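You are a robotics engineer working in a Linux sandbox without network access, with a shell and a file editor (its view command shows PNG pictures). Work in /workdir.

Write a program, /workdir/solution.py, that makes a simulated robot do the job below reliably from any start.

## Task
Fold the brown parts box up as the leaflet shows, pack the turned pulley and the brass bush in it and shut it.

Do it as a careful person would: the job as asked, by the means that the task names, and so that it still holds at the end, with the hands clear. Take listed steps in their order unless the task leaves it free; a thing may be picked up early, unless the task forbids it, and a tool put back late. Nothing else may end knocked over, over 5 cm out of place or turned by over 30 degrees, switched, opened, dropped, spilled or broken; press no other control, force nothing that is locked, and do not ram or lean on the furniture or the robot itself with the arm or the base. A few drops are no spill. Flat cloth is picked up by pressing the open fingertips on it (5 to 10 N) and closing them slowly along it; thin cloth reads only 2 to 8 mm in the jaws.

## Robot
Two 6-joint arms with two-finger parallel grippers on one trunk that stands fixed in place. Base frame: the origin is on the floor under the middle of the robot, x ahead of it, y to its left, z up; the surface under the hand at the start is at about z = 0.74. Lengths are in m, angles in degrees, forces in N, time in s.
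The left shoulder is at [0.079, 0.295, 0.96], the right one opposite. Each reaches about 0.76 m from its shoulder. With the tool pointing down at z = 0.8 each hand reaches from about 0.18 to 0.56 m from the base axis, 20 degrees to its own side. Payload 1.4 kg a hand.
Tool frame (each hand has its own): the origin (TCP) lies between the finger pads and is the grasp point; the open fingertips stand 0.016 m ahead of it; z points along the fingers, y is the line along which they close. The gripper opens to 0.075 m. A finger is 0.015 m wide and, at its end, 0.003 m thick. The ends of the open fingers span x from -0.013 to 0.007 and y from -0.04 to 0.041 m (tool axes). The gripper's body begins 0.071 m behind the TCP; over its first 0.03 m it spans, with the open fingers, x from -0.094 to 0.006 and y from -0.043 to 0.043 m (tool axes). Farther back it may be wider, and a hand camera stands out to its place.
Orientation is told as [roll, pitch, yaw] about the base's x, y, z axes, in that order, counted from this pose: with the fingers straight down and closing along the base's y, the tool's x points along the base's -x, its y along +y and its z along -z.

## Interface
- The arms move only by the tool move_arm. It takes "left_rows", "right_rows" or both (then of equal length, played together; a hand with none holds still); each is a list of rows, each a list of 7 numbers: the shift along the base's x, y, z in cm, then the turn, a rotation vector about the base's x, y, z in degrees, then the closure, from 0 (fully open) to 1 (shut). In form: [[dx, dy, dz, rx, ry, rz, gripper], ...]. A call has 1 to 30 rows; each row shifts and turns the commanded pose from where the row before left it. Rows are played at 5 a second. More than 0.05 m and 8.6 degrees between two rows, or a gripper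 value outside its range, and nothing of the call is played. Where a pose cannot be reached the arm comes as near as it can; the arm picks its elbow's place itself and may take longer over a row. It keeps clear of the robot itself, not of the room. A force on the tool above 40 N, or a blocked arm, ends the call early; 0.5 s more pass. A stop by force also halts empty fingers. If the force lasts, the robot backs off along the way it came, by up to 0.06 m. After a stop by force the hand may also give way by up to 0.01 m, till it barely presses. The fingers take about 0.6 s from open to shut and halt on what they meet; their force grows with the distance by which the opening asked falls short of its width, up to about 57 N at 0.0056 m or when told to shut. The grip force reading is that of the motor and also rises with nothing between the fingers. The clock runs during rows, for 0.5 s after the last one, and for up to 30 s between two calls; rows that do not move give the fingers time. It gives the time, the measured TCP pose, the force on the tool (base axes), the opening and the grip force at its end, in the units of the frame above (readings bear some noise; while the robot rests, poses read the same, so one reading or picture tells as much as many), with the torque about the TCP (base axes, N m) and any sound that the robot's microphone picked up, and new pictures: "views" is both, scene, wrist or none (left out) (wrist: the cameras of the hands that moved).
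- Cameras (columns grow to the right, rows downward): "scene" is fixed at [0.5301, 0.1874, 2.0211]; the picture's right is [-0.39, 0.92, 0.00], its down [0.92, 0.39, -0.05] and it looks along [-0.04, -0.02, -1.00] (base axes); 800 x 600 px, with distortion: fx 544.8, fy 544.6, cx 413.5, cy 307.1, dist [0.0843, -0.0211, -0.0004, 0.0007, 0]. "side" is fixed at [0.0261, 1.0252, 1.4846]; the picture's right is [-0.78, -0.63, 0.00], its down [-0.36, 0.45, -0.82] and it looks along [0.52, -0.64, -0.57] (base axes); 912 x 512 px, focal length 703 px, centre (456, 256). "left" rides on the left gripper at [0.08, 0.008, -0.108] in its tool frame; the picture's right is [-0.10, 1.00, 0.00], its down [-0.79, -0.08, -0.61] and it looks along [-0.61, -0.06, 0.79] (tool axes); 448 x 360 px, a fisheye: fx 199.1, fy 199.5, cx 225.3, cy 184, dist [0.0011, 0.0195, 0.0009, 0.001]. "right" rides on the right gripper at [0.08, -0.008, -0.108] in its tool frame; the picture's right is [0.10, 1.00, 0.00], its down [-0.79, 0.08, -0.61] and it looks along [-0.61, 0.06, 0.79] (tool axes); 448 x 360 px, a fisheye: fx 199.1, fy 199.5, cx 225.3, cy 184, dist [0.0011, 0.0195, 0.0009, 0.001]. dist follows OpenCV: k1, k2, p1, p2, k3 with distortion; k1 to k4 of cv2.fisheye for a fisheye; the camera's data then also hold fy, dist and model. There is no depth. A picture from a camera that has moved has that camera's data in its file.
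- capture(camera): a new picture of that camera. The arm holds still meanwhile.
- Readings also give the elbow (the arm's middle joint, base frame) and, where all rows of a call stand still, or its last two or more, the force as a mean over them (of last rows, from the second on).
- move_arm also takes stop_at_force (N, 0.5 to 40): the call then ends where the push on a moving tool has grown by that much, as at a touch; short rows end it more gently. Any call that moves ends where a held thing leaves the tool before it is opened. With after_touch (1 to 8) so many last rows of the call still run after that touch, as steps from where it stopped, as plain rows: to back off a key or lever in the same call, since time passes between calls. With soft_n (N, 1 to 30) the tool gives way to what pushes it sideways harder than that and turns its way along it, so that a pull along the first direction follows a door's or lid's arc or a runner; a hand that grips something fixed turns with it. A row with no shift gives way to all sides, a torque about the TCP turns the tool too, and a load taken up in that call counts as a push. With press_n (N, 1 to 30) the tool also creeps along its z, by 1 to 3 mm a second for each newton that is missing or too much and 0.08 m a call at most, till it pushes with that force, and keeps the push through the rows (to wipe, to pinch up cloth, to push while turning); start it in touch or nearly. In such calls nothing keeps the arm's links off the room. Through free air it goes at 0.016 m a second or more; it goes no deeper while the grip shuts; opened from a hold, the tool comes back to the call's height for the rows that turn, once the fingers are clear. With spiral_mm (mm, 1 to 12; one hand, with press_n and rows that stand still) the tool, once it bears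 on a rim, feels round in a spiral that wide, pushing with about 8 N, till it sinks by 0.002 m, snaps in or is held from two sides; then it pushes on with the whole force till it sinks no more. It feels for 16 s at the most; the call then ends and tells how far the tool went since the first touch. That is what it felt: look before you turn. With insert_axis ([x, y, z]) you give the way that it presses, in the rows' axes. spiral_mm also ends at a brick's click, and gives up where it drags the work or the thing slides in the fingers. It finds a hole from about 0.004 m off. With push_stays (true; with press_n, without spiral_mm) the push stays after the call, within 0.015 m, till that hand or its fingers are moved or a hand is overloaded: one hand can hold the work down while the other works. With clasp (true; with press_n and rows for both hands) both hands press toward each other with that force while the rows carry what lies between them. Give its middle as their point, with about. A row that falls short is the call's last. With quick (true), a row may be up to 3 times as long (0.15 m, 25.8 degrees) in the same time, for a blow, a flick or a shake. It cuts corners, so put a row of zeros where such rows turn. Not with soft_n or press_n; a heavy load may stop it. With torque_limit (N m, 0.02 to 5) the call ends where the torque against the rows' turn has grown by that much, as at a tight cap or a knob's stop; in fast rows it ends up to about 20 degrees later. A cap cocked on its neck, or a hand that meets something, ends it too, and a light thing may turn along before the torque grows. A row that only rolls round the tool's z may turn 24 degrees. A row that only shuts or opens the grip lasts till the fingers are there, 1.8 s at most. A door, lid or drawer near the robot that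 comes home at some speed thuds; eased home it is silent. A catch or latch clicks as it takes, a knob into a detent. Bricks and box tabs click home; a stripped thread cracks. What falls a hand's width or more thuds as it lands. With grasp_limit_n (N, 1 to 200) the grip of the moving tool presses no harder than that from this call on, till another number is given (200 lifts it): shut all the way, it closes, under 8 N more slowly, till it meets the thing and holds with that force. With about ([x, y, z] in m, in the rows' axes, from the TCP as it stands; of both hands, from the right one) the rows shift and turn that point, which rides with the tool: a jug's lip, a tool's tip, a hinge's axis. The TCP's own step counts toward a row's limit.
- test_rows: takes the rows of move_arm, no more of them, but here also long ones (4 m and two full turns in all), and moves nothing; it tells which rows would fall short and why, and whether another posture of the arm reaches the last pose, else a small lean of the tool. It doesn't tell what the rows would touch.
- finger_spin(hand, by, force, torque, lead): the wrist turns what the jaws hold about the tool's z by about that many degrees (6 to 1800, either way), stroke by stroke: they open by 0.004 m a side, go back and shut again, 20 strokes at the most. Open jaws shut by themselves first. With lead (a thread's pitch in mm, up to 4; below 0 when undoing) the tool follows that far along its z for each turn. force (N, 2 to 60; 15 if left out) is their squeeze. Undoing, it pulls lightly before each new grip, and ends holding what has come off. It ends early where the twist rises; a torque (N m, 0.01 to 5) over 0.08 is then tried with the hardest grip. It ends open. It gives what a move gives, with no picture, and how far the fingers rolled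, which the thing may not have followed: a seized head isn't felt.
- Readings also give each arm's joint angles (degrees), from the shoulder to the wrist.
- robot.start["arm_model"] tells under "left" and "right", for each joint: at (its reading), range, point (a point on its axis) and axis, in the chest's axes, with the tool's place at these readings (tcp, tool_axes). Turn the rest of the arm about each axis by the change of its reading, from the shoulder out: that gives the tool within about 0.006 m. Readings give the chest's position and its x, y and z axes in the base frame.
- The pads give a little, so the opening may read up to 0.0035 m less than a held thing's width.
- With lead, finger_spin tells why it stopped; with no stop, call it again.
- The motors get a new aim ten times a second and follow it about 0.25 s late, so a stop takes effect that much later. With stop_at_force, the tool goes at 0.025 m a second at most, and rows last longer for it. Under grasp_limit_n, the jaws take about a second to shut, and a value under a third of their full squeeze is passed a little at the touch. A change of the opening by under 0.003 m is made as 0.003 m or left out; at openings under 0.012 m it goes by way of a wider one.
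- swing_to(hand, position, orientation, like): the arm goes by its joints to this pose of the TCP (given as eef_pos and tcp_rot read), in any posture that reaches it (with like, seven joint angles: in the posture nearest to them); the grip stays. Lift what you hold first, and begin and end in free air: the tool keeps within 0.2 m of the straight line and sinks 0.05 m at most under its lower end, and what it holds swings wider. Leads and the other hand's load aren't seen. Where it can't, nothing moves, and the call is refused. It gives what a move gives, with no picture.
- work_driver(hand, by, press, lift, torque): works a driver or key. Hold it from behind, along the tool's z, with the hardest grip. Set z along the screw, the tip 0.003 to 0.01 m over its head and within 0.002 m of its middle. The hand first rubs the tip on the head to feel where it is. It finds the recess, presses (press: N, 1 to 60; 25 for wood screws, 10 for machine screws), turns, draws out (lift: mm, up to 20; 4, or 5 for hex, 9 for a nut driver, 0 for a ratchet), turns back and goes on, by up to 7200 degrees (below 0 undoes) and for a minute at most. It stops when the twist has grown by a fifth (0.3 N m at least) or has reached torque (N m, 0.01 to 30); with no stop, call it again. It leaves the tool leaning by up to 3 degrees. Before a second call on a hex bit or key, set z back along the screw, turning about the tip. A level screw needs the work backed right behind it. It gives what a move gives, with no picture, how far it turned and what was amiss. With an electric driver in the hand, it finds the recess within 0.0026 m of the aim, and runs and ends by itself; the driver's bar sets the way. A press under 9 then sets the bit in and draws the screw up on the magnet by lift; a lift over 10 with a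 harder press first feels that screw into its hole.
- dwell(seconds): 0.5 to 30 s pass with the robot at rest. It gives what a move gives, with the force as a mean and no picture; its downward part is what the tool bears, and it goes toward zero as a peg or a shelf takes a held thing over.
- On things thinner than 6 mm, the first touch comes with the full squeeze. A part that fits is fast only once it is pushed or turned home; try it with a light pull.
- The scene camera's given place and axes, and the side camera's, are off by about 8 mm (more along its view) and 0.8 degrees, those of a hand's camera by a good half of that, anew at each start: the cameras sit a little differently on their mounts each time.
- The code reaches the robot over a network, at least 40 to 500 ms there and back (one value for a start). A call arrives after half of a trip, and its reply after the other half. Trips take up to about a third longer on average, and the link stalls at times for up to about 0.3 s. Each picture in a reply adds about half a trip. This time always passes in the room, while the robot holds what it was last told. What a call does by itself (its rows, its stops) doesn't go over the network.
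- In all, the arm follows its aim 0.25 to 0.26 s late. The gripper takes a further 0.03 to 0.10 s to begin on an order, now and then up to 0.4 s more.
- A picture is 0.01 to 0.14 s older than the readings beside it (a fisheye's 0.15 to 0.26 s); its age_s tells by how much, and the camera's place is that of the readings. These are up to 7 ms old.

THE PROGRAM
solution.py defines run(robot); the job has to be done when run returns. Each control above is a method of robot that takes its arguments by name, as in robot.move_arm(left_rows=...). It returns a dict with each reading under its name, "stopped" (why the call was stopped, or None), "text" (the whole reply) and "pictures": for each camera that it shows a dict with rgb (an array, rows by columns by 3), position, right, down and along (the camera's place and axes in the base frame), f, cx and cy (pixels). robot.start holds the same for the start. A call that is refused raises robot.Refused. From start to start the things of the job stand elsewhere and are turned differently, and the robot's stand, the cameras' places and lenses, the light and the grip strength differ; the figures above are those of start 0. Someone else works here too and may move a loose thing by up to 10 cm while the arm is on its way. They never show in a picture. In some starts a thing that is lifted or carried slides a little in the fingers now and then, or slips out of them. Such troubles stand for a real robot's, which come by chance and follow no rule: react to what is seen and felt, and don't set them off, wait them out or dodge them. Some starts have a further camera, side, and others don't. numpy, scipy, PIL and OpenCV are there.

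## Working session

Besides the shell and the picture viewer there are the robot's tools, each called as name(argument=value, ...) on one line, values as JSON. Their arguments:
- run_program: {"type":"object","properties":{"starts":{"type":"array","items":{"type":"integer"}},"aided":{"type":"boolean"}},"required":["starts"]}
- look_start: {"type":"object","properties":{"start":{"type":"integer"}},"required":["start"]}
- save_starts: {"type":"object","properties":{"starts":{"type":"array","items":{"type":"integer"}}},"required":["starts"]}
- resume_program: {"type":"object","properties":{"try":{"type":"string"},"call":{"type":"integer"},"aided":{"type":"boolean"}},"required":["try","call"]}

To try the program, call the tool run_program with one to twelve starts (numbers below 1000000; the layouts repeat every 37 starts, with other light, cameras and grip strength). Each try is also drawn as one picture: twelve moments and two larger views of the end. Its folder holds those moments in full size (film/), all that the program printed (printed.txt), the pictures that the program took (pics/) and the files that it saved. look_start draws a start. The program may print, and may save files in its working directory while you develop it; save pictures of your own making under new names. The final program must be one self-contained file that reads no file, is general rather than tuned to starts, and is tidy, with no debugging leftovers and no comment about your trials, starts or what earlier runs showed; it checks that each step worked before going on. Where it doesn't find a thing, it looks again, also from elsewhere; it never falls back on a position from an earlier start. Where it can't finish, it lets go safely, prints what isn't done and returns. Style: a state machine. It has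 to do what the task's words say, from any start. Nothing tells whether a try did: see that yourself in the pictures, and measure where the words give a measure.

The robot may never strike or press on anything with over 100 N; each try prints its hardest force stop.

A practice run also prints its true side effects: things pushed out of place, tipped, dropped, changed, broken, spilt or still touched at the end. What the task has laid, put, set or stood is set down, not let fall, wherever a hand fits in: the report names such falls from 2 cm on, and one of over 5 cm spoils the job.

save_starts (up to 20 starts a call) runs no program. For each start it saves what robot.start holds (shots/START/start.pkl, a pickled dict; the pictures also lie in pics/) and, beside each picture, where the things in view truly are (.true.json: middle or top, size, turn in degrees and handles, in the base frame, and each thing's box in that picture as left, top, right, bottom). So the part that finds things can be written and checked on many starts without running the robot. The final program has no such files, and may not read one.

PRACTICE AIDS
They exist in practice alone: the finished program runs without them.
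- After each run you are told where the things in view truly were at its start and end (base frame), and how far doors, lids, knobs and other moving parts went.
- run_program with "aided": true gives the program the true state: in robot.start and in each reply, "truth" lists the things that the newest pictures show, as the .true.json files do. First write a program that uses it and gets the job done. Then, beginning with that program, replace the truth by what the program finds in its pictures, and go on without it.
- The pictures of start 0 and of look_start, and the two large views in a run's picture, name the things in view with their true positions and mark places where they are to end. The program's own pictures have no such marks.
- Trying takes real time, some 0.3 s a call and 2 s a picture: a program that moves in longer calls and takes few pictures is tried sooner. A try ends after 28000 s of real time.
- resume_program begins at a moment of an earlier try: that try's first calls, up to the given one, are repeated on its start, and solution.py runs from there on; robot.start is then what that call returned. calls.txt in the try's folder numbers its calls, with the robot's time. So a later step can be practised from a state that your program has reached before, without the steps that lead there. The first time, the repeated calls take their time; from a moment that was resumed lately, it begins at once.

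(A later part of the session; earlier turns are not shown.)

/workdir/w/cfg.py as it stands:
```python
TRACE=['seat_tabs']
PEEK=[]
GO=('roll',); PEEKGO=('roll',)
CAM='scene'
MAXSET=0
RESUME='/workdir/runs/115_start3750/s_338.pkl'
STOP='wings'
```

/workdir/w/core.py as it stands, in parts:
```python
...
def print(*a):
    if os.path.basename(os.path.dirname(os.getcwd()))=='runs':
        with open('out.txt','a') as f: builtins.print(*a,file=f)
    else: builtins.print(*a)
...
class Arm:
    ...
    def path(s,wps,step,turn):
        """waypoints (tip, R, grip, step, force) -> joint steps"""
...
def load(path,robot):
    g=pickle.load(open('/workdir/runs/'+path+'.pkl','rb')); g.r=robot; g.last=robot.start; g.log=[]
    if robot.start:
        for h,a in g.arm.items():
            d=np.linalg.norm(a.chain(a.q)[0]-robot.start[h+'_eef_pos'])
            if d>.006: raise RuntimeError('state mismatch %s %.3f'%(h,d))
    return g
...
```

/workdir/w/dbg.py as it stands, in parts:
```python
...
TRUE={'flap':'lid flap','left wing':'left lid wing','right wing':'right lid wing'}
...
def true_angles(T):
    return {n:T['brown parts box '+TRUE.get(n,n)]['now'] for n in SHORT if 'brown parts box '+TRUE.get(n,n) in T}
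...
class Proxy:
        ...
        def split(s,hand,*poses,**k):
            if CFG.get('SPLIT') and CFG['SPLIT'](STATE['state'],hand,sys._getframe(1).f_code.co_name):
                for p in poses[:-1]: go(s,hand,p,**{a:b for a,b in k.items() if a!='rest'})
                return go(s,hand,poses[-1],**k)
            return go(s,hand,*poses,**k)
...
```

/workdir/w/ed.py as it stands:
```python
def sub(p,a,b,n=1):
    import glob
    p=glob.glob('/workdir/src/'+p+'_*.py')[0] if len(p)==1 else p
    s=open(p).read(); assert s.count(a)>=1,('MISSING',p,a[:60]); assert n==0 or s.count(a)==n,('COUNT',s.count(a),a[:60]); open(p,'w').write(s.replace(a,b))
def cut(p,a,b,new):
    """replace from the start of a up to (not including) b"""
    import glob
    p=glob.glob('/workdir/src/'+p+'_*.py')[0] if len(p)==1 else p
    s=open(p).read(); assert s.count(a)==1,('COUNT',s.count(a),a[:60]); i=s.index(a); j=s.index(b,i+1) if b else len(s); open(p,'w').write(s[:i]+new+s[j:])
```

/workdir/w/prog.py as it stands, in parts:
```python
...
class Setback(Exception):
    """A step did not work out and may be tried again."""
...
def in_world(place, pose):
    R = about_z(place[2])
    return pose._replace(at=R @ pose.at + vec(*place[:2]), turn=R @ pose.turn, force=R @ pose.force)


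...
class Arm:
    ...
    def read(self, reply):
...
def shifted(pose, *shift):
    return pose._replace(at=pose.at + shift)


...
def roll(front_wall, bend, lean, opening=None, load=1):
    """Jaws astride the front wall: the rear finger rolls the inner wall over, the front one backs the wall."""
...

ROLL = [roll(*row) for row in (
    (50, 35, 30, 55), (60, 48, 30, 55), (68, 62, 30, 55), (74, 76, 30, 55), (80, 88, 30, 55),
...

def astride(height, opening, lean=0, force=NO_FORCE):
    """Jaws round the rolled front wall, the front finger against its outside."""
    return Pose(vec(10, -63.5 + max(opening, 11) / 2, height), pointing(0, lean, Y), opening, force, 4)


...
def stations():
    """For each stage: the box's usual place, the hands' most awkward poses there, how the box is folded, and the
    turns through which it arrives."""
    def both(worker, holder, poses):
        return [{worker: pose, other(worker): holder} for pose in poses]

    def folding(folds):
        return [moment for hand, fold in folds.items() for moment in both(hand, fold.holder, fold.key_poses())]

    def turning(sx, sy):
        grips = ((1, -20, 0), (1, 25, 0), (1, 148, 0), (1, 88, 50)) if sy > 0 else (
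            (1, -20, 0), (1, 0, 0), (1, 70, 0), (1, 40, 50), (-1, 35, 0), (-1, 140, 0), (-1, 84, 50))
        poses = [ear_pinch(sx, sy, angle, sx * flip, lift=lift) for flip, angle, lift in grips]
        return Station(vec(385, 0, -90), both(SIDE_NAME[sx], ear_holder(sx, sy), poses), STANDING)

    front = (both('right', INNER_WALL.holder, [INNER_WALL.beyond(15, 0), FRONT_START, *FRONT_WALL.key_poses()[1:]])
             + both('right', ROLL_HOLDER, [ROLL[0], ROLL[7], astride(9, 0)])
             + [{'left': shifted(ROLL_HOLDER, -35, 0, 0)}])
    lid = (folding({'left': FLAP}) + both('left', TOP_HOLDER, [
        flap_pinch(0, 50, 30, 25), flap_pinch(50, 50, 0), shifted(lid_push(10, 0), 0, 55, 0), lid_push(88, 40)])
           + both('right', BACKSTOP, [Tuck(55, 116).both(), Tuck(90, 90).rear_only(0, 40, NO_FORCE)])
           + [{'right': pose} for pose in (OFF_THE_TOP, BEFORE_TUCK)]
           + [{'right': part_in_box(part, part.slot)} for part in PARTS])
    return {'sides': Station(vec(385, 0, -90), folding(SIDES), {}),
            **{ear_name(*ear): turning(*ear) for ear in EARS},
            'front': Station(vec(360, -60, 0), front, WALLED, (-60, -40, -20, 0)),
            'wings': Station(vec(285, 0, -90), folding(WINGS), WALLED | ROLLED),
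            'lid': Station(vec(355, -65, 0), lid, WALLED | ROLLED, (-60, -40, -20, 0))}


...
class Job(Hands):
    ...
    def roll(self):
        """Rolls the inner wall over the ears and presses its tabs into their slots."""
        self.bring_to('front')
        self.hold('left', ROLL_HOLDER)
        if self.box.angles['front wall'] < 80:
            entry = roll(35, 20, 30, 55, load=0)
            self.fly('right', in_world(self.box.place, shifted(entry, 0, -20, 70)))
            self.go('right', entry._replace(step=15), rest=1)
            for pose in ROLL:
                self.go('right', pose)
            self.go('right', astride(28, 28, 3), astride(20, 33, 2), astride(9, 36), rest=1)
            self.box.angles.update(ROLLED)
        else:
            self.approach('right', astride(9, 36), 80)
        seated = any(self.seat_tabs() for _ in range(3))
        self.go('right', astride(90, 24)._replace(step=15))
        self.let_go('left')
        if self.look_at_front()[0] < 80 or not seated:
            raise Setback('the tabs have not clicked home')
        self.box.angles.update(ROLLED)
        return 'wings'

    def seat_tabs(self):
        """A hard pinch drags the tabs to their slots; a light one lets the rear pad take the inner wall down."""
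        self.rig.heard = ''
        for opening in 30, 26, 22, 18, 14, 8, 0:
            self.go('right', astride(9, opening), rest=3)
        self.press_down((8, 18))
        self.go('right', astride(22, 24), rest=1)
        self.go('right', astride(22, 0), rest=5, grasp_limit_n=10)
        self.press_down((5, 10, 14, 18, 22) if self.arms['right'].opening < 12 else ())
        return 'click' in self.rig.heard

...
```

```bash
cd /workdir; w/gl 116_start3750; sed -n '/===== roll/,/===== wings/p' runs/115_start3750/out.txt | grep -n "STOPPED\|TEXT" | head; grep -h "seat_tabs" runs/115_*/out.txt runs/112_*/out.txt | grep TRUE | cut -c14-120
```

```text
 338 ===== roll
 340 locate v1 l OK  m186 c0.01 s0.00 [356.4 -58.7 -0.8] mv [-1.2 -0.8 -0.1] err [3.4 4.3 0.9]
 344  go r [10.0 -159.0 53.7] miss [-2.0 -3.4 -2.5] F[0.3 -0.9 0.9] |[353.0 -63.0 -1.7]  ls85 lfe83 rfe83 lbe88 rbe88 fw49 wt44 iw1
 346  go r [10.0 -129.8 73.3] miss [-0.3 7.9 5.0] F[-0.1 0.1 -1.5] |fw50
 348  go r [10.0 -105.7 78.6] miss [0.4 7.6 3.1] F[0.4 -0.7 -0.2] |rs84 lfe85 rfe85 fw62 wt48
 350  go r [10.0 -84.7 76.1] miss [1.2 5.0 0.6] F[-1.9 -1.0 0.6] |ls84 lfe86 rfe86 fw69 wt58 iw3
 352  go r [10.0 -69.2 68.7] miss [0.9 2.2 -0.7] F[-0.4 0.3 3.2] |fw72 wt69 iw5
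 354  go r [10.0 -57.7 59.3] miss [0.2 -3.0 -2.0] F[0.1 -0.7 3.2] |lfe88 rfe88 fw74 wt81 iw8
 356  go r [10.0 -45.6 51.7] miss [0.9 -3.9 2.2] F[-1.6 -2.4 7.1] |ls85 rs85 lfe101 rfe102 fw84 wt80 iw10
 358  go r [10.0 -44.6 42.4] miss [1.1 -0.5 4.2] F[-1.6 1.0 5.6] |ls90 rs90 lfe107 rfe107 fw90 wt86
 360  go r [10.0 -45.2 35.3] miss [1.3 1.3 10.1] F[-1.4 -1.5 9.8] |ls91 rs91 lfe109 rfe109 fw91
 362  STOPPED stopped in row 1 (right hand): the held thing left the tool; the commanded pose is now the measured one
 363  go r [10.0 -48.0 30.1] miss [0.9 -5.3 11.8] F[0.1 0.7 5.8] |rs90 lfe90 rfe90 fw88 wt97 iw23
 365  go r [10.0 -50.8 27.6] miss [2.5 -1.3 9.6] F[-1.1 1.1 6.9] |iw41
 367  go r [10.0 -53.5 26.1] miss [2.2 -3.0 4.2] F[-1.1 1.6 3.7] |iw60
 369  go r [10.0 -55.8 25.2] miss [2.0 -0.9 5.3] F[-1.4 1.0 3.9] |fw89 iw64
 371  go r [10.0 -45.5 9.0] miss [5.0 1.1 3.0] F[-1.1 -0.8 2.8] |iw57
 372 seat_tabs
 373   go r [10.0 -48.5 9.0] miss [4.9 -1.2 1.9] F[0.6 2.5 1.0] |iw62
 375   go r [10.0 -50.5 9.0] miss [5.6 -0.9 4.5] F[0.4 -0.5 1.4] |ls90 wt94 iw68
 377   go r [10.0 -52.5 9.0] miss [5.6 0.1 4.8] F[0.8 0.3 2.0] |wt91 iw72
 379   STOPPED stopped in row 3 (right hand): the held thing left the tool; the commanded pose is now the measured one
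 380   go r [10.0 -54.5 9.0] miss [5.0 1.1 6.1] F[0.8 -0.4 1.1] |tilt1 wt76 iw94
 382   go r [10.0 -56.5 9.0] miss [5.3 0.6 5.2] F[1.9 0.7 0.9] |wt73 iw100
 384   go r [10.0 -58.0 9.0] miss [5.4 0.1 5.5] F[1.8 1.6 1.0] |[354.0 -62.0 -1.5]  fw90 wt68 iw112
 386   go r [10.0 -58.0 9.0] miss [5.3 0.1 5.5] F[1.5 2.1 2.0] |
 388   go r [10.0 -58.0 12.5] miss [5.3 -0.3 1.8] F[0.2 1.0 2.5] |
 390   go r [10.0 -58.0 12.3] miss [5.8 -0.5 1.3] F[-0.3 2.6 13.2] |
 392   go r [10.0 -58.0 13.7] miss [5.1 -0.4 1.3] F[-1.5 1.5 -1.7] |
 394   go r [10.0 -51.5 13.7] miss [4.6 0.5 3.3] F[-1.6 -2.1 1.4] |fw89 wt72 iw90
 396   go r [10.0 -51.5 22.0] miss [4.7 1.3 0.3] F[1.0 0.6 -1.2] |tilt2 bw2
 398   go r [10.0 -58.0 22.0] miss [4.1 3.0 -0.3] F[1.3 1.3 0.0] |tilt1 wt74 iw98
 400   go r [10.0 -58.0 21.7] miss [4.0 2.6 -1.0] F[2.2 1.3 -0.5] |tilt1 
 402   go r [10.0 -51.5 21.7] miss [3.8 0.6 1.6] F[-1.5 -1.4 0.6] |wt71 iw89 bw0
 403 seat_tabs
 404   go r [10.0 -48.5 9.0] miss [3.4 0.9 4.0] F[0.3 -0.6 1.8] |iw86
 406   go r [10.0 -50.5 9.0] miss [4.3 0.4 2.1] F[1.8 0.2 1.9] |wt73 iw89
 408   go r [10.0 -52.5 9.0] miss [3.4 0.5 1.1] F[1.3 0.8 -0.9] |wt75 iw91
 410   go r [10.0 -54.5 9.0] miss [3.2 0.3 1.6] F[1.9 0.7 -0.6] |wt74 iw97
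 412   STOPPED stopped in row 2 (right hand): the held thing left the tool; the commanded pose is now the measured one
 413   go r [10.0 -56.5 9.0] miss [2.5 0.8 1.7] F[0.4 -0.2 -0.4] |fw90 wt70 iw106
 415   go r [10.0 -58.0 9.0] miss [3.4 0.5 1.6] F[0.3 0.6 -1.6] |wt69 iw111
 417   go r [10.0 -58.0 9.0] miss [3.2 0.4 1.7] F[0.6 2.2 -0.5] |
 419   go r [10.0 -58.0 8.7] miss [3.5 -0.1 1.4] F[0.6 1.6 7.3] |
 421   go r [10.0 -58.0 8.1] miss [3.3 -0.6 1.0] F[-0.9 0.5 19.3] |wt70 iw110
 423   go r [10.0 -58.0 9.1] miss [3.3 -0.2 1.4] F[0.3 1.6 0.4] |wt71 iw109
 425   go r [10.0 -51.5 9.1] miss [2.2 -2.9 0.6] F[-1.3 -1.1 0.5] |wt70 iw106
 427   go r [10.0 -51.5 22.0] miss [2.2 -2.5 -0.6] F[0.4 0.0 -1.1] |
 429   go r [10.0 -58.0 22.0] miss [-0.3 -0.2 -0.3] F[1.1 0.3 0.0] |rs89 iw110
 431   go r [10.0 -58.0 19.7] miss [-0.5 -0.5 0.1] F[-0.1 1.0 6.9] |wt77 iw104
 433   TEXT heard: click, click
 433   go r [10.0 -58.0 17.8] miss [-0.2 -0.6 -5.2] F[-0.8 0.8 8.9] |wt81 iw99
 435   go r [10.0 -58.0 12.6] miss [-0.3 -0.1 -0.5] F[-0.3 0.7 4.4] |
 437   go r [10.0 -51.5 12.6] miss [1.1 -2.0 0.2] F[-1.7 -1.1 0.0] |
 439  go r [10.0 -51.5 90.0] miss [4.1 0.1 -1.0] F[-0.1 -0.2 -1.1] |
 444 locate v2 r OK  m145 c0.01 s0.00 [356.6 -57.6 -0.3] mv [0.2 1.1 0.5] err [2.6 4.4 1.0] | fw88 wt82 iw98 | T fw90 wt81 iw98
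 444 ===== wings
 445 TRUE stop   
 445 END setbacks {} real 157 s cpu 12 s
TRUE seat_tabs   ls90 rs90 lfe90 rfe90 fw88 wt70 iw90
TRUE seat_tabs   wt72 iw88
TRUE seat_tabs   ls89 rs89 fw90 wt80 iw99
TRUE seat_tabs   ls90 rs89 lfe90 rfe90 fw90 wt81 iw98
TRUE seat_tabs   ls90 lfe90 rfe90 fw90 wt81 iw99
TRUE seat_tabs   lfe90 rfe90 fw90 wt70 iw17
TRUE seat_tabs   ls90 rs90 fw89 wt96 iw54
TRUE seat_tabs   wt80 iw99
TRUE seat_tabs   ls90 rs90 lfe90 rfe90 fw90 wt80 iw99
TRUE seat_tabs [360.0 -70.0 -2.8]  ls89 lfe90 rfe90 fw90 wt80 iw99
TRUE seat_tabs [352.0 -60.0 -1.5]  fw11 wt118 iw9
TRUE seat_tabs [352.0 -58.0 -1.5]  ls85 rs85 lfe91 rfe91 fw-0 wt151 iw5
TRUE seat_tabs   ls82 rs84 lfe114 rfe116 fw6 wt154 iw23
TRUE seat_tabs   ls90 rs91 lfe90 rfe90 fw90 wt80 iw99
TRUE seat_tabs [365.0 -58.0 0.7]  ls89 rs90 lfe90 rfe90 fw90 wt80 iw99
TRUE seat_tabs   ls90 lfe90 rfe90 fw90 wt80 iw99
TRUE seat_tabs   rs90 lfe90 rfe90 fw88 wt72 iw89
TRUE seat_tabs   fw90 wt80 iw99
TRUE seat_tabs [355.0 -80.0 0.5]  ls90 rs90 lfe90 rfe90 fw90 wt80 iw99
TRUE seat_tabs   lfe90 rfe90 fw90 wt81 iw98
TRUE seat_tabs [357.0 -62.0 -0.5]  ls90 rs90 lfe90 rfe90 fw90 wt80 iw99
TRUE seat_tabs   ls90 rs90 lfe90 rfe90 fw90 wt80 iw99
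TRUE seat_tabs   ls89 rs90 lfe90 rfe90 fw88 wt71 iw89
TRUE seat_tabs   fw90 wt76 iw103
TRUE seat_tabs   wt78 iw101
TRUE seat_tabs [354.0 -57.0 0.3]  wt90 iw90
TRUE seat_tabs [361.0 -70.0 -1.7]  ls90 lfe90 rfe90 fw90 wt80 iw99
TRUE seat_tabs   ls90 lfe90 rfe90 fw88 wt71 iw90
TRUE seat_tabs   ls88 rs88 fw90 wt75 iw104
TRUE seat_tabs   wt80 iw99
TRUE seat_tabs   lfe90 rfe90 fw90 wt80 iw99
TRUE seat_tabs   ls90 rs90 lfe90 rfe90 fw90 wt82 iw98
TRUE seat_tabs   lfe90 rfe90 fw90 wt80 iw100
TRUE seat_tabs   ls90 rs90 lfe90 rfe90 fw90 wt80 iw99
TRUE seat_tabs   lfe90 rfe90 fw90 wt80 iw99
TRUE seat_tabs   ls90 rs89 lfe90 rfe90 fw88 wt72 iw87
TRUE seat_tabs   fw90 wt80 iw99
```

```bash
cd /workdir; cat > w/sides.py <<'E'
import sys,glob,re
for d in sys.argv[1:]:
    A={}; out=[]; seats=[]
    try: L=open(d+'/out.txt').read().splitlines()
    except OSError: continue
    for l in L:
        if ' TRUE ' in l:
            for k,v in re.findall(r'\b(ls|rs|lfe|rfe|fw|wt|iw)(-?\d+)',l): A[k]=int(v)
            if 'seat_tabs' in l: seats.append('%d/%d/%d'%(A.get('fw',0),A.get('wt',0),A.get('iw',0)))
        if '===== ears' in l and not out or '===== front_wall' in l or '===== roll' in l and len(out)<3: out.append('%s,%s'%(A.get('ls'),A.get('rs')))
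        if '===== roll' in l and len(out)==3: out.append('e%s,%s'%(A.get('lfe'),A.get('rfe')))
    print(d[5:],*out,'|',*seats)
E
python3 w/sides.py runs/108_* runs/112_* runs/115_*; grep -n "fold_over\|turn_ear" runs/115_start3750/out.txt | cut -c1-120
```

```text
108_start18 87,87 88,88 88,88 e83,83 | 90/69/109 90/80/99
108_start21 86,87 88,88 88,88 e83,83 | 90/80/99
108_start23 87,87 88,88 88,88 e83,83 | 90/80/99
108_start25 87,87 88,88 88,88 e83,82 | 90/80/99
108_start26 87,87 88,88 88,88 e83,83 | 89/70/94 90/69/109 90/80/99
108_start27 88,87 89,88 89,88 e81,83 | 90/80/99
108_start28 88,87 89,88 89,88 e83,83 | 90/80/99
108_start30 87,87 88,88 88,88 e83,83 | 90/70/105 90/80/99
108_start33 87,87 88,88 88,88 e83,83 | 90/78/101 90/79/100 90/80/100
108_start35 88,86 89,86 89,86 e83,83 | 90/80/99
108_start36 87,88 88,89 88,89 e83,83 | 90/80/99
108_start39 87,87 88,88 88,88 e82,82 | 90/80/99
112_start3700 87,88 88,89 88,89 e83,83 | 90/81/98
112_start3703 87,87 88,88 88,88 e83,83 | 90/80/99
112_start3706 87,87 87,88 87,88 e83,83 | 90/80/99
112_start3709 87,87 88,88 88,88 e83,82 | 88/71/89 90/76/103 90/78/101 90/90/90
112_start3712 87,88 88,89 88,89 e83,82 | 90/80/99
112_start3715 87,88 88,90 88,90 e83,83 | 88/71/90 90/75/104 90/80/99
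112_start3718 87,87 88,88 88,88 e83,83 | 90/80/99
112_start3721 86,87 86,88 86,88 e82,83 | 90/82/98
112_start3726 87,87 88,88 88,88 e83,82 | 90/80/100
112_start3729 87,88 88,89 88,89 e83,82 | 90/80/99
112_start3732 88,87 88,88 88,88 e83,83 | 90/80/99
112_start3735 87,86 88,86 88,86 e83,83 | 88/72/87 90/80/99
115_start3738 87,88 88,89 88,89 e82,83 | 88/70/90 88/72/88 90/80/99
115_start3739 87,87 88,88 88,88 e82,83 | 90/81/98
115_start3742 87,89 88,90 88,90 e83,83 | 90/81/99
115_start3747 88,88 89,89 89,89 e83,83 | 90/70/17 89/96/54 89/80/99
115_start3748 87,87 88,88 88,88 e83,82 | 90/80/99
115_start3749 86,88 87,89 87,89 e83,83 | 90/80/99
115_start3750 87,87 88,88 88,88 e83,83 | 11/118/9 0/151/5 6/154/23
115_start3753 87,88 88,90 88,90 e83,83 | 90/80/99
115_start3755 87,87 88,87 88,87 e83,83 | 90/80/99
115_start3766 88,88 89,89 89,89 e83,82 | 90/80/99
115_start3767 88,87 89,87 89,88 e83,83 | 88/72/89 90/80/99
115_start3769 87,87 88,87 88,87 e82,83 | 90/80/99
67: 126  299.2 fold_over left left side
73: 154  368.9  TRUE fold_over   ls87 lfe-14 lbe-14
74: 154  368.9 fold_over right right side
80: 179  442.5  TRUE fold_over   rs87 rfe-14 rbe-14
82: 179  442.5 turn_ear 1 -1
87: 213  537.2  TRUE turn_ear   rfe83
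91: 223  558.6 turn_ear 1 1
95: 244  614.8  TRUE turn_ear [382.0 -6.0 -90.7]  rs88 rbe88 wt1
96: 244  614.8 turn_ear -1 -1
101: 278  711.1  TRUE turn_ear   lfe83
102: 278  711.1 turn_ear -1 1
106: 299  767.1  TRUE turn_ear [384.0 -7.0 -91.7]  ls88 lbe88
```

```bash
cd /workdir; cat > w/sides.py <<'E'
import sys,glob,re,pickle; sys.path.insert(0,'/workdir/w')
import dbg,prog
for d in sys.argv[1:]:
    A={}; out=[]; seats=[]; state=''; n=0
    try: L=open(d+'/out.txt').read().splitlines()
    except OSError: continue
    for l in L:
        if '=====' in l: state=l.split()[-1]
        if ' TRUE ' in l:
            for k,v in re.findall(r'\b(ls|rs|lfe|rfe|fw|wt|iw)(-?\d+)',l): A[k]=int(v)
            if 'seat_tabs' in l: seats.append('%d/%d/%d'%(A.get('fw',0),A.get('wt',0),A.get('iw',0)))
        if ' locate ' in l and (state=='front_wall' or state=='roll' and not seats):
            T=dbg.true_angles(pickle.load(open(d+'/v%03d.pkl'%int(l.split()[3][1:]),'rb'))['truth'])
            out.append(','.join('%.0f'%T[k] if k in T else '-' for k in ('left side','right side')))
    print(d[5:],*out[-7:],'e',*('%.0f'%T[k] if k in T else '-' for k in ('left front ear','right front ear','front wall','wall top')),'|',*seats)
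E
python3 w/sides.py runs/112_* runs/115_*
```

```text
112_start3700 88,88 88,89 88,89 88,89 88,89 85,85 85,85 e 83 - 50 43 | 90/81/98
112_start3703 88,88 88,88 88,88 88,88 88,88 84,84 84,84 e 83 - 47 39 | 90/80/99
112_start3706 88,88 88,88 88,88 88,88 88,88 85,84 85,84 e 83 - 50 42 | 90/80/99
112_start3709 88,88 88,88 88,88 88,88 88,88 84,84 84,84 e 83 - 50 42 | 88/71/89 90/76/103 90/78/101 90/90/90
112_start3712 88,89 88,89 88,89 88,89 88,89 84,85 84,85 e 83 - 50 41 | 90/80/99
112_start3715 88,90 88,89 88,89 88,89 88,89 84,85 84,85 e 83 - 49 43 | 88/71/90 90/75/104 90/80/99
112_start3718 88,88 88,88 88,88 88,88 88,88 85,85 85,85 e 83 - 48 41 | 90/80/99
112_start3721 87,88 87,88 87,88 87,88 87,88 84,84 84,84 e 82 - 46 41 | 90/82/98
112_start3726 88,88 88,88 88,88 88,88 88,88 85,84 85,84 e 83 - 49 42 | 90/80/100
112_start3729 88,89 88,89 88,89 88,89 88,89 84,84 84,84 e 82 - 47 41 | 90/80/99
112_start3732 88,88 88,88 88,88 88,88 88,88 85,85 85,85 e 83 - 51 42 | 90/80/99
112_start3735 88,87 88,87 88,87 88,87 88,87 85,84 85,84 e 83 - 49 42 | 88/72/87 90/80/99
115_start3738 88,89 88,89 88,89 88,89 88,89 84,85 84,85 e 83 - 50 44 | 88/70/90 88/72/88 90/80/99
115_start3739 88,88 88,88 88,88 88,88 88,88 85,84 85,84 e 82 - 49 42 | 90/81/98
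115_start3742 88,90 88,90 88,90 88,89 88,89 85,86 85,86 e 83 - 49 40 | 90/81/99
115_start3747 89,89 88,89 88,89 88,89 88,89 85,85 85,85 e 83 - 47 41 | 90/70/17 89/96/54 89/80/99
115_start3748 88,88 88,88 88,88 88,88 88,88 84,84 84,84 e 83 - 48 41 | 90/80/99
115_start3749 87,89 87,90 87,90 87,89 87,89 84,85 84,85 e 83 - 51 43 | 90/80/99
115_start3750 88,88 88,88 88,88 88,88 88,88 85,85 85,85 e 83 - 49 44 | 11/118/9 0/151/5 6/154/23
115_start3753 88,90 88,90 88,90 88,90 88,90 85,85 85,85 e 83 - 49 44 | 90/80/99
115_start3755 88,88 88,88 88,88 88,88 88,88 85,85 85,85 e 83 - 50 44 | 90/80/99
115_start3766 89,89 89,89 89,89 89,89 88,89 85,85 85,85 e 83 - 50 41 | 90/80/99
115_start3767 89,87 89,88 89,88 89,88 89,88 85,85 85,85 e 83 - 50 42 | 88/72/89 90/80/99
115_start3769 88,88 88,88 88,88 88,88 88,88 84,84 84,84 e 82 - 50 41 | 90/80/99
```

```bash
cd /workdir; cat > w/cfg.py <<'E'
TRACE=['seat_tabs']
PEEK=['seat_tabs']
GO=('roll',); PEEKGO=()
CAM='scene'
MAXSET=0
RESUME='/workdir/runs/115_start3750/s_338.pkl'
STOP='wings'
E
ls runs/115_start3750/pics | tail -130 | head -30 | tr '\n' ' '
```

```text
153_right.json 153_right.png 156_right.json 156_right.png 161_left.json 161_left.png 173_scene.json 173_scene.png 183_right.json 183_right.png 184_scene.json 184_scene.png 187_left.json 187_left.png 191_right.json 191_right.png 200_scene.json 200_scene.png 210_left.json 210_left.png 211_scene.json 211_scene.png 214_left.json 214_left.png 218_right.json 218_right.png 232_right.json 232_right.png 247_left.json 247_left.png 
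```

resume_program(try="115_start3750", call=338, aided=true)

```text
start 3750: the program ran to its end; ended at 1045 s after 81 calls; force stops 0; side effects: none; picture: runs/117_start3750/film.png
truly, at the start (base frame, m): brown parts box middle [0.301, 0.071, 0.741], turned -72.0 degrees; turned pulley middle [0.217, -0.124, 0.748], turned -10.0 degrees; brown parts box inside top [0.302, 0.072, 0.743], turned -72.0 degrees; brass bush middle [0.335, -0.186, 0.749], turned -178.0 degrees; brown parts box back wall middle [0.387, 0.1, 0.741], turned to -0.0 degrees (shut 90.0, open 0.0); brown parts box right front ear middle [0.255, -0.07, 0.741], turned to -0.0 degrees (shut 90.0, open 0.0); brown parts box right side middle [0.338, -0.043, 0.741], turned to -0.0 degrees (shut 90.0, open 0.0); brown parts box left side middle [0.263, 0.186, 0.741], turned to -0.0 degrees (shut 90.0, open 0.0); brown parts box left back ear middle [0.346, 0.213, 0.741], turned to 0.0 degrees (shut 90.0, open 0.0); brown parts box front wall middle [0.214, 0.043, 0.741], turned to -0.0 degrees (shut 90.0, open 0.0); brown parts box left front ear middle [0.18, 0.159, 0.741], turned to -0.0 degrees (shut 90.0, open 0.0); brown parts box wall top middle [0.184, 0.033, 0.741], turned to -0.0 degrees (shut 90.0, open 0.0); brown parts box right back ear middle [0.422, -0.016, 0.741], turned to 0.0 degrees (shut 90.0, open 0.0); brown parts box lid middle [0.468, 0.127, 0.741], turned to -0.0 degrees (shut 90.0, open 0.0); brown parts box left lid wing middle [0.437, 0.23, 0.741], turned to 0.0 degrees (shut 90.0, open 0.0); brown parts box inner wall middle [0.153, 0.023, 0.741], turned to -0.0 degrees (shut 90.0, open 0.0)
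truly, at the end (base frame, m): brown parts box middle [0.353, -0.03, 0.741], turned 0.0 degrees; turned pulley middle [0.321, -0.363, 0.748], turned -71.0 degrees; brown parts box inside top [0.353, -0.029, 0.743], turned 0.0 degrees; brass bush middle [0.395, -0.353, 0.749], turned 158.0 degrees; brown parts box inner wall middle [0.352, -0.119, 0.821], turned to 4.4 degrees (shut 90.0, open 0.0); brown parts box left front ear middle [0.289, -0.091, 0.772], turned to 85.2 degrees (shut 90.0, open 0.0); brown parts box wall top middle [0.352, -0.127, 0.791], turned to 49.5 degrees (shut 90.0, open 0.0); brown parts box left side middle [0.26, -0.03, 0.771], turned to 87.3 degrees (shut 90.0, open 0.0); brown parts box front wall middle [0.352, -0.11, 0.764], turned to 51.8 degrees (shut 90.0, open 0.0); brown parts box lid flap middle [0.355, 0.227, 0.743], turned to 0.1 degrees (shut 90.0, open 0.0); brown parts box right front ear middle [0.416, -0.092, 0.772], turned to 85.2 degrees (shut 90.0, open 0.0); brown parts box left back ear middle [0.29, 0.03, 0.772], turned to 86.8 degrees (shut 90.0, open 0.0); brown parts box left lid wing middle [0.246, 0.15, 0.743], turned to 0.4 degrees (shut 90.0, open 0.0); brown parts box right side middle [0.446, -0.031, 0.771], turned to 87.3 degrees (shut 90.0, open 0.0); brown parts box right back ear middle [0.417, 0.029, 0.772], turned to 86.9 degrees (shut 90.0, open 0.0); brown parts box lid middle [0.354, 0.146, 0.743], turned to -0.3 degrees (shut 90.0, open 0.0)
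truly, parts that move: brown parts box back wall turns from 90 (shut) to 0 (open) degrees: -0 at the start, -0 to 14.4 on the way, 0.7 at the end; brown parts box right front ear turns from 90 (shut) to 0 (open) degrees: -0 at the start, -0 to 111 on the way, 85.2 at the end; brown parts box right side turns from 90 (shut) to 0 (open) degrees: -0 at the start, -0 to 91.4 on the way, 87.3 at the end; brown parts box left side turns from 90 (shut) to 0 (open) degrees: -0 at the start, -0 to 91.4 on the way, 87.3 at the end; brown parts box left back ear turns from 90 (shut) to 0 (open) degrees: 0 at the start, 0 to 87.5 on the way, 86.8 at the end; brown parts box front wall turns from 90 (shut) to 0 (open) degrees: -0 at the start, -0 to 91.1 on the way, 51.8 at the end; brown parts box left front ear turns from 90 (shut) to 0 (open) degrees: -0 at the start, -0 to 110.7 on the way, 85.2 at the end; brown parts box wall top turns from 90 (shut) to 0 (open) degrees: -0 at the start, -0 to 91.7 on the way, 49.5 at the end
The box is folded, packed and shut.
```

```bash
cd /workdir; w/gl 117_start3750 | head -40
```

```text
 338 ===== roll
 340 locate v1 l OK  m194 c0.01 s0.00 [356.2 -58.8 -0.9] mv [-1.4 -0.8 -0.2] err [3.2 4.2 0.8]
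 344  go r [10.0 -159.0 53.7] miss [-1.8 -2.7 -2.6] op 55.2 /0 F [0.3 -0.9 0.9]
 345  go r [10.0 -129.8 73.3] miss [-1.6 7.7 5.2] op 55.2 /0 F [-0.1 0.1 -1.5]
 346  go r [10.0 -105.7 78.6] miss [1.0 7.3 3.7] op 55.2 /0 F [-0.1 -0.6 -0.5]
 347  go r [10.0 -84.7 76.1] miss [2.5 5.1 0.9] op 55.2 /0 F [-2.2 0.1 0.8]
 348  go r [10.0 -69.2 68.7] miss [2.3 1.5 -1.5] op 55.2 /1 F [-1.1 -0.4 2.1]
 349  go r [10.0 -57.7 59.3] miss [1.5 -2.6 -2.1] op 55.2 /0 F [1.5 -1.9 4.0]
 350  go r [10.0 -45.6 51.7] miss [1.8 -4.0 2.1] op 43.7 /4 F [-1.4 -1.2 6.6]
 351  go r [10.0 -44.6 42.4] miss [1.9 -1.3 5.6] op 43.7 /2 F [-1.6 0.6 5.5]
 352  go r [10.0 -45.2 35.3] miss [2.4 1.1 10.2] op 43.4 /1 F [-1.6 -1.2 9.3]
 353  go r [10.0 -48.0 30.1] miss [2.4 2.5 17.2] op 37.8 /12 F [-1.5 -1.8 14.3]
 354  go r [10.0 -50.8 27.6] miss [2.5 2.8 23.1] op 30.1 /14 F [-2.0 -1.8 16.1]
 355  go r [10.0 -53.5 26.1] miss [3.0 3.7 27.1] op 25.4 /16 F [-1.2 -1.0 16.2]
 356  go r [10.0 -55.8 25.2] miss [2.9 2.6 30.9] op 18.6 /10 F [-1.5 -0.9 18.6]
 357  go r [10.0 -45.5 9.0] miss [2.7 -11.9 47.9] op 35.7 /0 F [-2.4 -7.4 27.6]
 357 seat_tabs
 358   go r [10.0 -48.5 9.0] miss [2.3 -7.5 47.3] op 29.5 /0 F [-0.0 -4.1 22.7]
 359   go r [10.0 -50.5 9.0] miss [2.3 -4.2 47.4] op 26.0 /0 F [0.9 -3.2 22.5]
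 360   go r [10.0 -52.5 9.0] miss [2.5 -0.3 46.9] op 22.0 /0 F [0.3 -2.4 22.7]
 361   go r [10.0 -54.5 9.0] miss [2.7 2.2 46.8] op 20.1 /12 F [-1.0 -1.1 21.5]
 362   go r [10.0 -56.5 9.0] miss [2.6 3.8 47.2] op 18.9 /27 F [-0.3 -2.1 23.0]
 363   go r [10.0 -58.0 9.0] miss [2.8 3.2 48.5] op 9.3 /10 F [0.0 -2.2 21.4]
 364   go r [10.0 -58.0 9.0] miss [3.3 0.7 50.0] op 0.0 /40 F [0.1 -1.6 24.4]
 365   go r [10.0 -58.0 57.0] miss [4.1 -10.0 4.3] op 0.0 /40 F [-2.0 -1.5 4.6]
 366   go r [10.0 -58.0 59.3] miss [4.5 -21.3 -11.4] op 0.0 /40 F [-0.1 -1.9 5.2]
 367   go r [10.0 -58.0 47.9] miss [-0.2 -20.7 -12.4] op 0.0 /40 F [1.9 -1.0 0.8]
 368   go r [10.0 -51.5 47.9] miss [-0.1 -26.3 -5.5] op 23.6 /0 F [-0.3 -5.8 1.8]
 369   go r [10.0 -51.5 22.0] miss [-1.0 -29.8 14.3] op 23.2 /0 F [0.6 -5.8 10.7]
 370   go r [10.0 -58.0 22.0] miss [0.5 -15.5 7.5] op 0.0 /44 F [0.1 -1.0 2.5]
 371   go r [10.0 -58.0 27.5] miss [0.9 -15.3 2.0] op 0.0 /43 F [-1.7 -2.3 0.9]
 372   go r [10.0 -58.0 27.5] miss [0.6 -15.6 1.7] op 0.0 /43 F [-0.5 -2.2 2.0]
 373   go r [10.0 -58.0 27.2] miss [2.5 -16.4 -7.1] op 0.0 /43 F [-1.5 -1.7 3.9]
 374   go r [10.0 -58.0 18.1] miss [-4.4 -27.4 -18.9] op 0.0 /43 F [1.1 -4.3 12.7]
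 375   go r [10.0 -58.0 -0.9] miss [-4.0 -27.0 0.4] op 0.0 /43 F [-0.4 -5.2 5.6]
 376   go r [10.0 -51.5 -0.9] miss [-4.5 -45.5 6.0] F[-1.5 -12.4 5.1] |seat_tabs [353.0 -62.0 -1.5] tilt1 ls88 rs88 lfe92 rfe92 lbe87 rbe87 fw90 wt50 iw4 bw1
 377 seat_tabs
 378   go r [10.0 -48.5 9.0] miss [-3.5 -46.0 6.9] op 29.1 /0 F [1.3 -10.8 3.9]
 379   go r [10.0 -50.5 9.0] miss [-3.9 -43.2 5.9] op 25.1 /0 F [2.7 -7.7 4.2]
 380   go r [10.0 -52.5 9.0] miss [-4.0 -38.9 5.2] op 21.4 /0 F [2.1 -7.3 3.1]
```

```bash
cd /workdir; cat > /tmp/p.py <<'E'
import sys; sys.path.insert(0,'/workdir/w')
from ed import *
cut('f',"ROLL = [roll(*row)","def astride",'''ROLL_UP = [roll(*row) for row in (
    (50, 35, 30, 55), (60, 48, 30, 55), (68, 62, 30, 55), (74, 76, 30, 55), (80, 88, 30, 55), (85, 100, 30))]
ROLL_OVER = [roll(88, 112, 28), roll(90, 72, 38)._replace(force=3.5 * Y), roll(90, 100, 30), roll(90, 112, 28),
             roll(90, 125, 24), roll(90, 140, 20)]
ROLL_DOWN = [roll(90, 152, 14), roll(90, 162, 9), roll(90, 170, 5)]


''')
sub('g',"[ROLL[0], ROLL[7], astride(9, 0)]","[ROLL_UP[0], ROLL_OVER[4], astride(9, 0)]")
sub('j',"""            entry = roll(35, 20, 30, 55, load=0)
            self.fly('right', in_world(self.box.place, shifted(entry, 0, -20, 70)))
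            self.go('right', entry._replace(step=15), rest=1)
            for pose in ROLL:
                self.go('right', pose)
            self.go('right', astride(28, 28, 3), astride(20, 33, 2), astride(9, 36), rest=1)
            self.box.angles.update(ROLLED)
""","""            self.roll_inner_wall()
""")
sub('j','''    def seat_tabs(self):''','''    def roll_inner_wall(self):
        """The inner wall first rides on the ears and drags them in. Eased off, it lets them spring back."""
        def follows(poses):
            for pose in poses:
                self.go('right', pose)
            return self.tip('right')[2] < poses[-1].at[2] + 15

        entry = roll(35, 20, 30, 55, load=0)
        self.fly('right', in_world(self.box.place, shifted(entry, 0, -20, 70)))
        self.go('right', entry._replace(step=15), rest=1)
        if not (follows(ROLL_UP) and any(follows(ROLL_OVER) for _ in range(3)) and follows(ROLL_DOWN)):
            raise Setback('the inner wall has jammed on the ears')
        self.go('right', astride(28, 28, 3), astride(20, 33, 2), astride(9, 36), rest=1)
        self.box.angles.update(ROLLED)

    def seat_tabs(self):''')
E
python3 /tmp/p.py && ./build; cat > w/cfg.py <<'E'
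TRACE=['seat_tabs']
PEEK=['seat_tabs']
GO=('roll',); PEEKGO=('roll',)
CAM='scene'
MAXSET=0
RESUME='/workdir/runs/115_start3750/s_338.pkl'
STOP='wings'
E
```

```text
(no output)
```

resume_program(try="115_start3750", call=338, aided=true)

```text
start 3750: the program ran to its end; ended at 1015 s after 87 calls; force stops 0; side effects: none; picture: runs/118_start3750/film.png
truly, at the start (base frame, m): brown parts box middle [0.301, 0.071, 0.741], turned -72.0 degrees; turned pulley middle [0.217, -0.124, 0.748], turned -10.0 degrees; brown parts box inside top [0.302, 0.072, 0.743], turned -72.0 degrees; brass bush middle [0.335, -0.186, 0.749], turned -178.0 degrees; brown parts box back wall middle [0.387, 0.1, 0.741], turned to -0.0 degrees (shut 90.0, open 0.0); brown parts box right front ear middle [0.255, -0.07, 0.741], turned to -0.0 degrees (shut 90.0, open 0.0); brown parts box right side middle [0.338, -0.043, 0.741], turned to -0.0 degrees (shut 90.0, open 0.0); brown parts box left side middle [0.263, 0.186, 0.741], turned to -0.0 degrees (shut 90.0, open 0.0); brown parts box left back ear middle [0.346, 0.213, 0.741], turned to 0.0 degrees (shut 90.0, open 0.0); brown parts box front wall middle [0.214, 0.043, 0.741], turned to -0.0 degrees (shut 90.0, open 0.0); brown parts box left front ear middle [0.18, 0.159, 0.741], turned to -0.0 degrees (shut 90.0, open 0.0); brown parts box wall top middle [0.184, 0.033, 0.741], turned to -0.0 degrees (shut 90.0, open 0.0); brown parts box right back ear middle [0.422, -0.016, 0.741], turned to 0.0 degrees (shut 90.0, open 0.0); brown parts box lid middle [0.468, 0.127, 0.741], turned to -0.0 degrees (shut 90.0, open 0.0); brown parts box left lid wing middle [0.437, 0.23, 0.741], turned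 to 0.0 degrees (shut 90.0, open 0.0); brown parts box inner wall middle [0.153, 0.023, 0.741], turned to -0.0 degrees (shut 90.0, open 0.0)
truly, at the end (base frame, m): brown parts box middle [0.353, -0.063, 0.742], turned -1.0 degrees; turned pulley middle [0.321, -0.363, 0.748], turned -71.0 degrees; brown parts box inside top [0.353, -0.061, 0.743], turned -1.0 degrees; brass bush middle [0.395, -0.353, 0.749], turned 158.0 degrees; brown parts box wall top middle [0.352, -0.121, 0.8], turned to 80.1 degrees (shut 90.0, open 0.0); brown parts box left front ear middle [0.29, -0.12, 0.771], turned to 89.6 degrees (shut 90.0, open 0.0); brown parts box front wall middle [0.352, -0.125, 0.771], turned to 89.6 degrees (shut 90.0, open 0.0); brown parts box inner wall middle [0.352, -0.117, 0.772], turned to 99.0 degrees (shut 90.0, open 0.0); brown parts box left side middle [0.262, -0.06, 0.771], turned to 89.7 degrees (shut 90.0, open 0.0); brown parts box right front ear middle [0.414, -0.123, 0.771], turned to 89.6 degrees (shut 90.0, open 0.0); brown parts box left back ear middle [0.293, -0.002, 0.771], turned to 87.4 degrees (shut 90.0, open 0.0); brown parts box right side middle [0.445, -0.065, 0.771], turned to 89.7 degrees (shut 90.0, open 0.0); brown parts box right back ear middle [0.417, -0.005, 0.771], turned to 87.5 degrees (shut 90.0, open 0.0); brown parts box back wall middle [0.356, 0.028, 0.742], turned to -0.0 degrees (shut 90.0, open 0.0); brown parts box lid flap middle [0.36, 0.194, 0.742], turned to 0.0 degrees (shut 90.0, open 0.0); brown parts box left lid wing middle [0.25, 0.119, 0.742], turned to 0.3 degrees (shut 90.0, open 0.0)
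truly, parts that move: brown parts box back wall turns from 90 (shut) to 0 (open) degrees: -0 at the start, -0 to 2.3 on the way, -0 at the end; brown parts box right front ear turns from 90 (shut) to 0 (open) degrees: -0 at the start, -0 to 108.3 on the way, 89.6 at the end; brown parts box right side turns from 90 (shut) to 0 (open) degrees: -0 at the start, -0 to 90.2 on the way, 89.7 at the end; brown parts box left side turns from 90 (shut) to 0 (open) degrees: -0 at the start, -0 to 90.2 on the way, 89.7 at the end; brown parts box left back ear turns from 90 (shut) to 0 (open) degrees: 0 at the start, 0 to 87.5 on the way, 87.4 at the end; brown parts box front wall turns from 90 (shut) to 0 (open) degrees: -0 at the start, -0 to 90 on the way, 89.6 at the end; brown parts box left front ear turns from 90 (shut) to 0 (open) degrees: -0 at the start, -0 to 108.1 on the way, 89.6 at the end; brown parts box wall top turns from 90 (shut) to 0 (open) degrees: -0 at the start, -0 to 97.4 on the way, 80.1 at the end
The box is folded, packed and shut.
```

```bash
cd /workdir; w/gl 118_start3750 | head -44
```

```text
 338 ===== roll
 340 locate v1 l OK  m197 c0.01 s0.00 [356.7 -58.8 -0.8] mv [-0.9 -0.8 -0.1] err [3.7 4.2 0.9]
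 344  go r [10.0 -159.0 53.7] miss [-2.4 -3.3 -2.1] F[0.3 -0.9 0.9] |[353.0 -63.0 -1.7]  ls85 lfe83 rfe83 lbe88 rbe88 fw49 wt44 iw1
 346  go r [10.0 -129.8 73.3] miss [-0.3 7.5 5.1] F[-0.2 0.1 -1.6] |fw50
 348  go r [10.0 -105.7 78.6] miss [1.6 8.1 4.4] F[0.9 -0.7 -0.2] |rs84 lfe85 rfe85 fw62 wt48
 350  go r [10.0 -84.7 76.1] miss [2.1 5.1 1.0] F[-2.3 0.2 0.9] |ls84 fw67 wt59 iw3
 352  go r [10.0 -69.2 68.7] miss [2.0 2.3 -0.9] F[-0.8 -0.4 2.1] |lfe86 rfe86 fw71 wt71 iw6
 354  go r [10.0 -57.7 59.3] miss [1.0 -2.3 -2.1] F[1.4 -1.8 4.4] |lfe88 rfe88 fw73 wt82 iw8
 356  go r [10.0 -45.6 51.7] miss [1.5 -3.5 2.1] F[-1.3 -0.9 6.3] |ls85 rs85 lfe103 rfe103 fw84 wt81 iw10
 358  go r [10.0 -44.6 42.4] miss [1.6 -0.9 4.9] F[-0.8 -0.6 8.9] |ls90 rs90 lfe108 rfe108 fw89 wt87
 360  go r [10.0 -44.6 61.8] miss [0.2 3.2 1.3] F[1.9 -1.8 -0.5] |tilt2 ls89 rs89 lfe90 rfe90 wt63 iw4 bw2
 362  go r [10.0 -43.0 47.0] miss [0.5 -2.7 -1.6] F[-2.2 0.2 3.2] |fw86 wt90 iw8 bw-0
 364  go r [10.0 -43.7 40.6] miss [0.7 -2.7 1.6] F[-1.8 0.8 5.3] |wt94 iw11
 366  go r [10.0 -45.2 35.3] miss [0.7 -2.4 5.9] F[-1.7 -0.7 7.8] |wt91 iw21
 368  go r [10.0 -48.0 30.1] miss [0.6 -4.0 3.6] F[-1.4 0.6 6.2] |fw88 wt96 iw37
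 370  go r [10.0 -50.8 27.6] miss [1.1 -2.0 5.5] F[-0.9 1.9 5.3] |iw46
 372  go r [10.0 -53.5 26.1] miss [1.0 -1.8 5.6] F[-1.9 1.2 4.3] |iw56
 374  go r [10.0 -55.8 25.2] miss [0.7 -1.0 6.4] F[-3.1 1.0 5.0] |iw64
 376  go r [10.0 -45.5 9.0] miss [3.8 -0.4 2.7] F[-0.6 -0.9 1.4] |wt96 iw56
 377 seat_tabs
 378   go r [10.0 -48.5 9.0] miss [5.1 -0.3 2.1] F[0.9 1.1 1.1] |iw60
 380   go r [10.0 -50.5 9.0] miss [3.9 -0.7 2.1] F[1.9 -0.5 1.0] |wt92 iw70
 382   go r [10.0 -52.5 9.0] miss [4.1 0.3 2.4] F[2.2 0.2 1.4] |wt89 iw75
 384   STOPPED stopped in row 2 (right hand): the held thing left the tool; the commanded pose is now the measured one
 385   go r [10.0 -54.5 9.0] miss [3.7 0.7 4.5] F[-0.9 -1.3 -0.8] |tilt1 wt76 iw95 bw1
 387   STOPPED stopped in row 4 (right hand): the held thing left the tool; the commanded pose is now the measured one
 388   go r [10.0 -56.5 9.0] miss [4.1 0.0 4.4] F[-0.9 -0.9 0.4] |fw90 wt70 iw107 bw-0
 390   go r [10.0 -58.0 9.0] miss [4.5 0.1 4.7] F[0.9 1.2 -0.1] |iw110
 392   go r [10.0 -58.0 9.0] miss [4.4 -0.1 4.6] F[1.1 1.0 -0.8] |
 394   go r [10.0 -58.0 11.6] miss [4.5 -0.5 1.7] F[0.6 1.0 3.4] |
 396   go r [10.0 -58.0 11.3] miss [4.6 -0.9 1.2] F[1.0 -0.6 14.3] |
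 398   go r [10.0 -58.0 12.5] miss [4.1 -0.4 1.3] F[-0.7 1.4 -1.8] |wt71
 400   go r [10.0 -51.5 12.5] miss [1.3 -3.4 0.6] F[-2.7 -0.7 1.1] |wt76 iw103
 402   go r [10.0 -51.5 22.0] miss [1.2 -2.8 -0.5] F[0.4 -0.6 -0.6] |
 404   go r [10.0 -58.0 22.0] miss [-1.8 -0.7 -1.5] F[0.3 0.7 -0.3] |wt77
 406   go r [10.0 -58.0 18.5] miss [-1.7 -1.0 1.2] F[0.2 0.2 10.0] |
 408   go r [10.0 -58.0 17.6] miss [-1.7 -1.1 1.7] F[-0.9 0.4 13.8] |
 410   go r [10.0 -58.0 17.4] miss [-1.8 -1.4 1.5] F[-1.9 -0.0 17.2] |wt79 iw102
 412   TEXT heard: click, click
 412   go r [10.0 -58.0 16.9] miss [-1.8 -1.4 1.5] F[-0.8 -0.6 21.5] |wt80 iw100
 414   go r [10.0 -58.0 18.4] miss [-1.6 -0.8 1.4] F[-0.6 -0.0 -0.6] |
 416   go r [10.0 -51.5 18.4] miss [1.3 -1.9 0.4] F[-2.7 -1.4 0.5] |iw99
 418  TRUE seat_tabs   
 419  go r [10.0 -51.5 90.0] miss [5.1 0.3 0.8] F[-0.4 -0.6 -0.3] |
```

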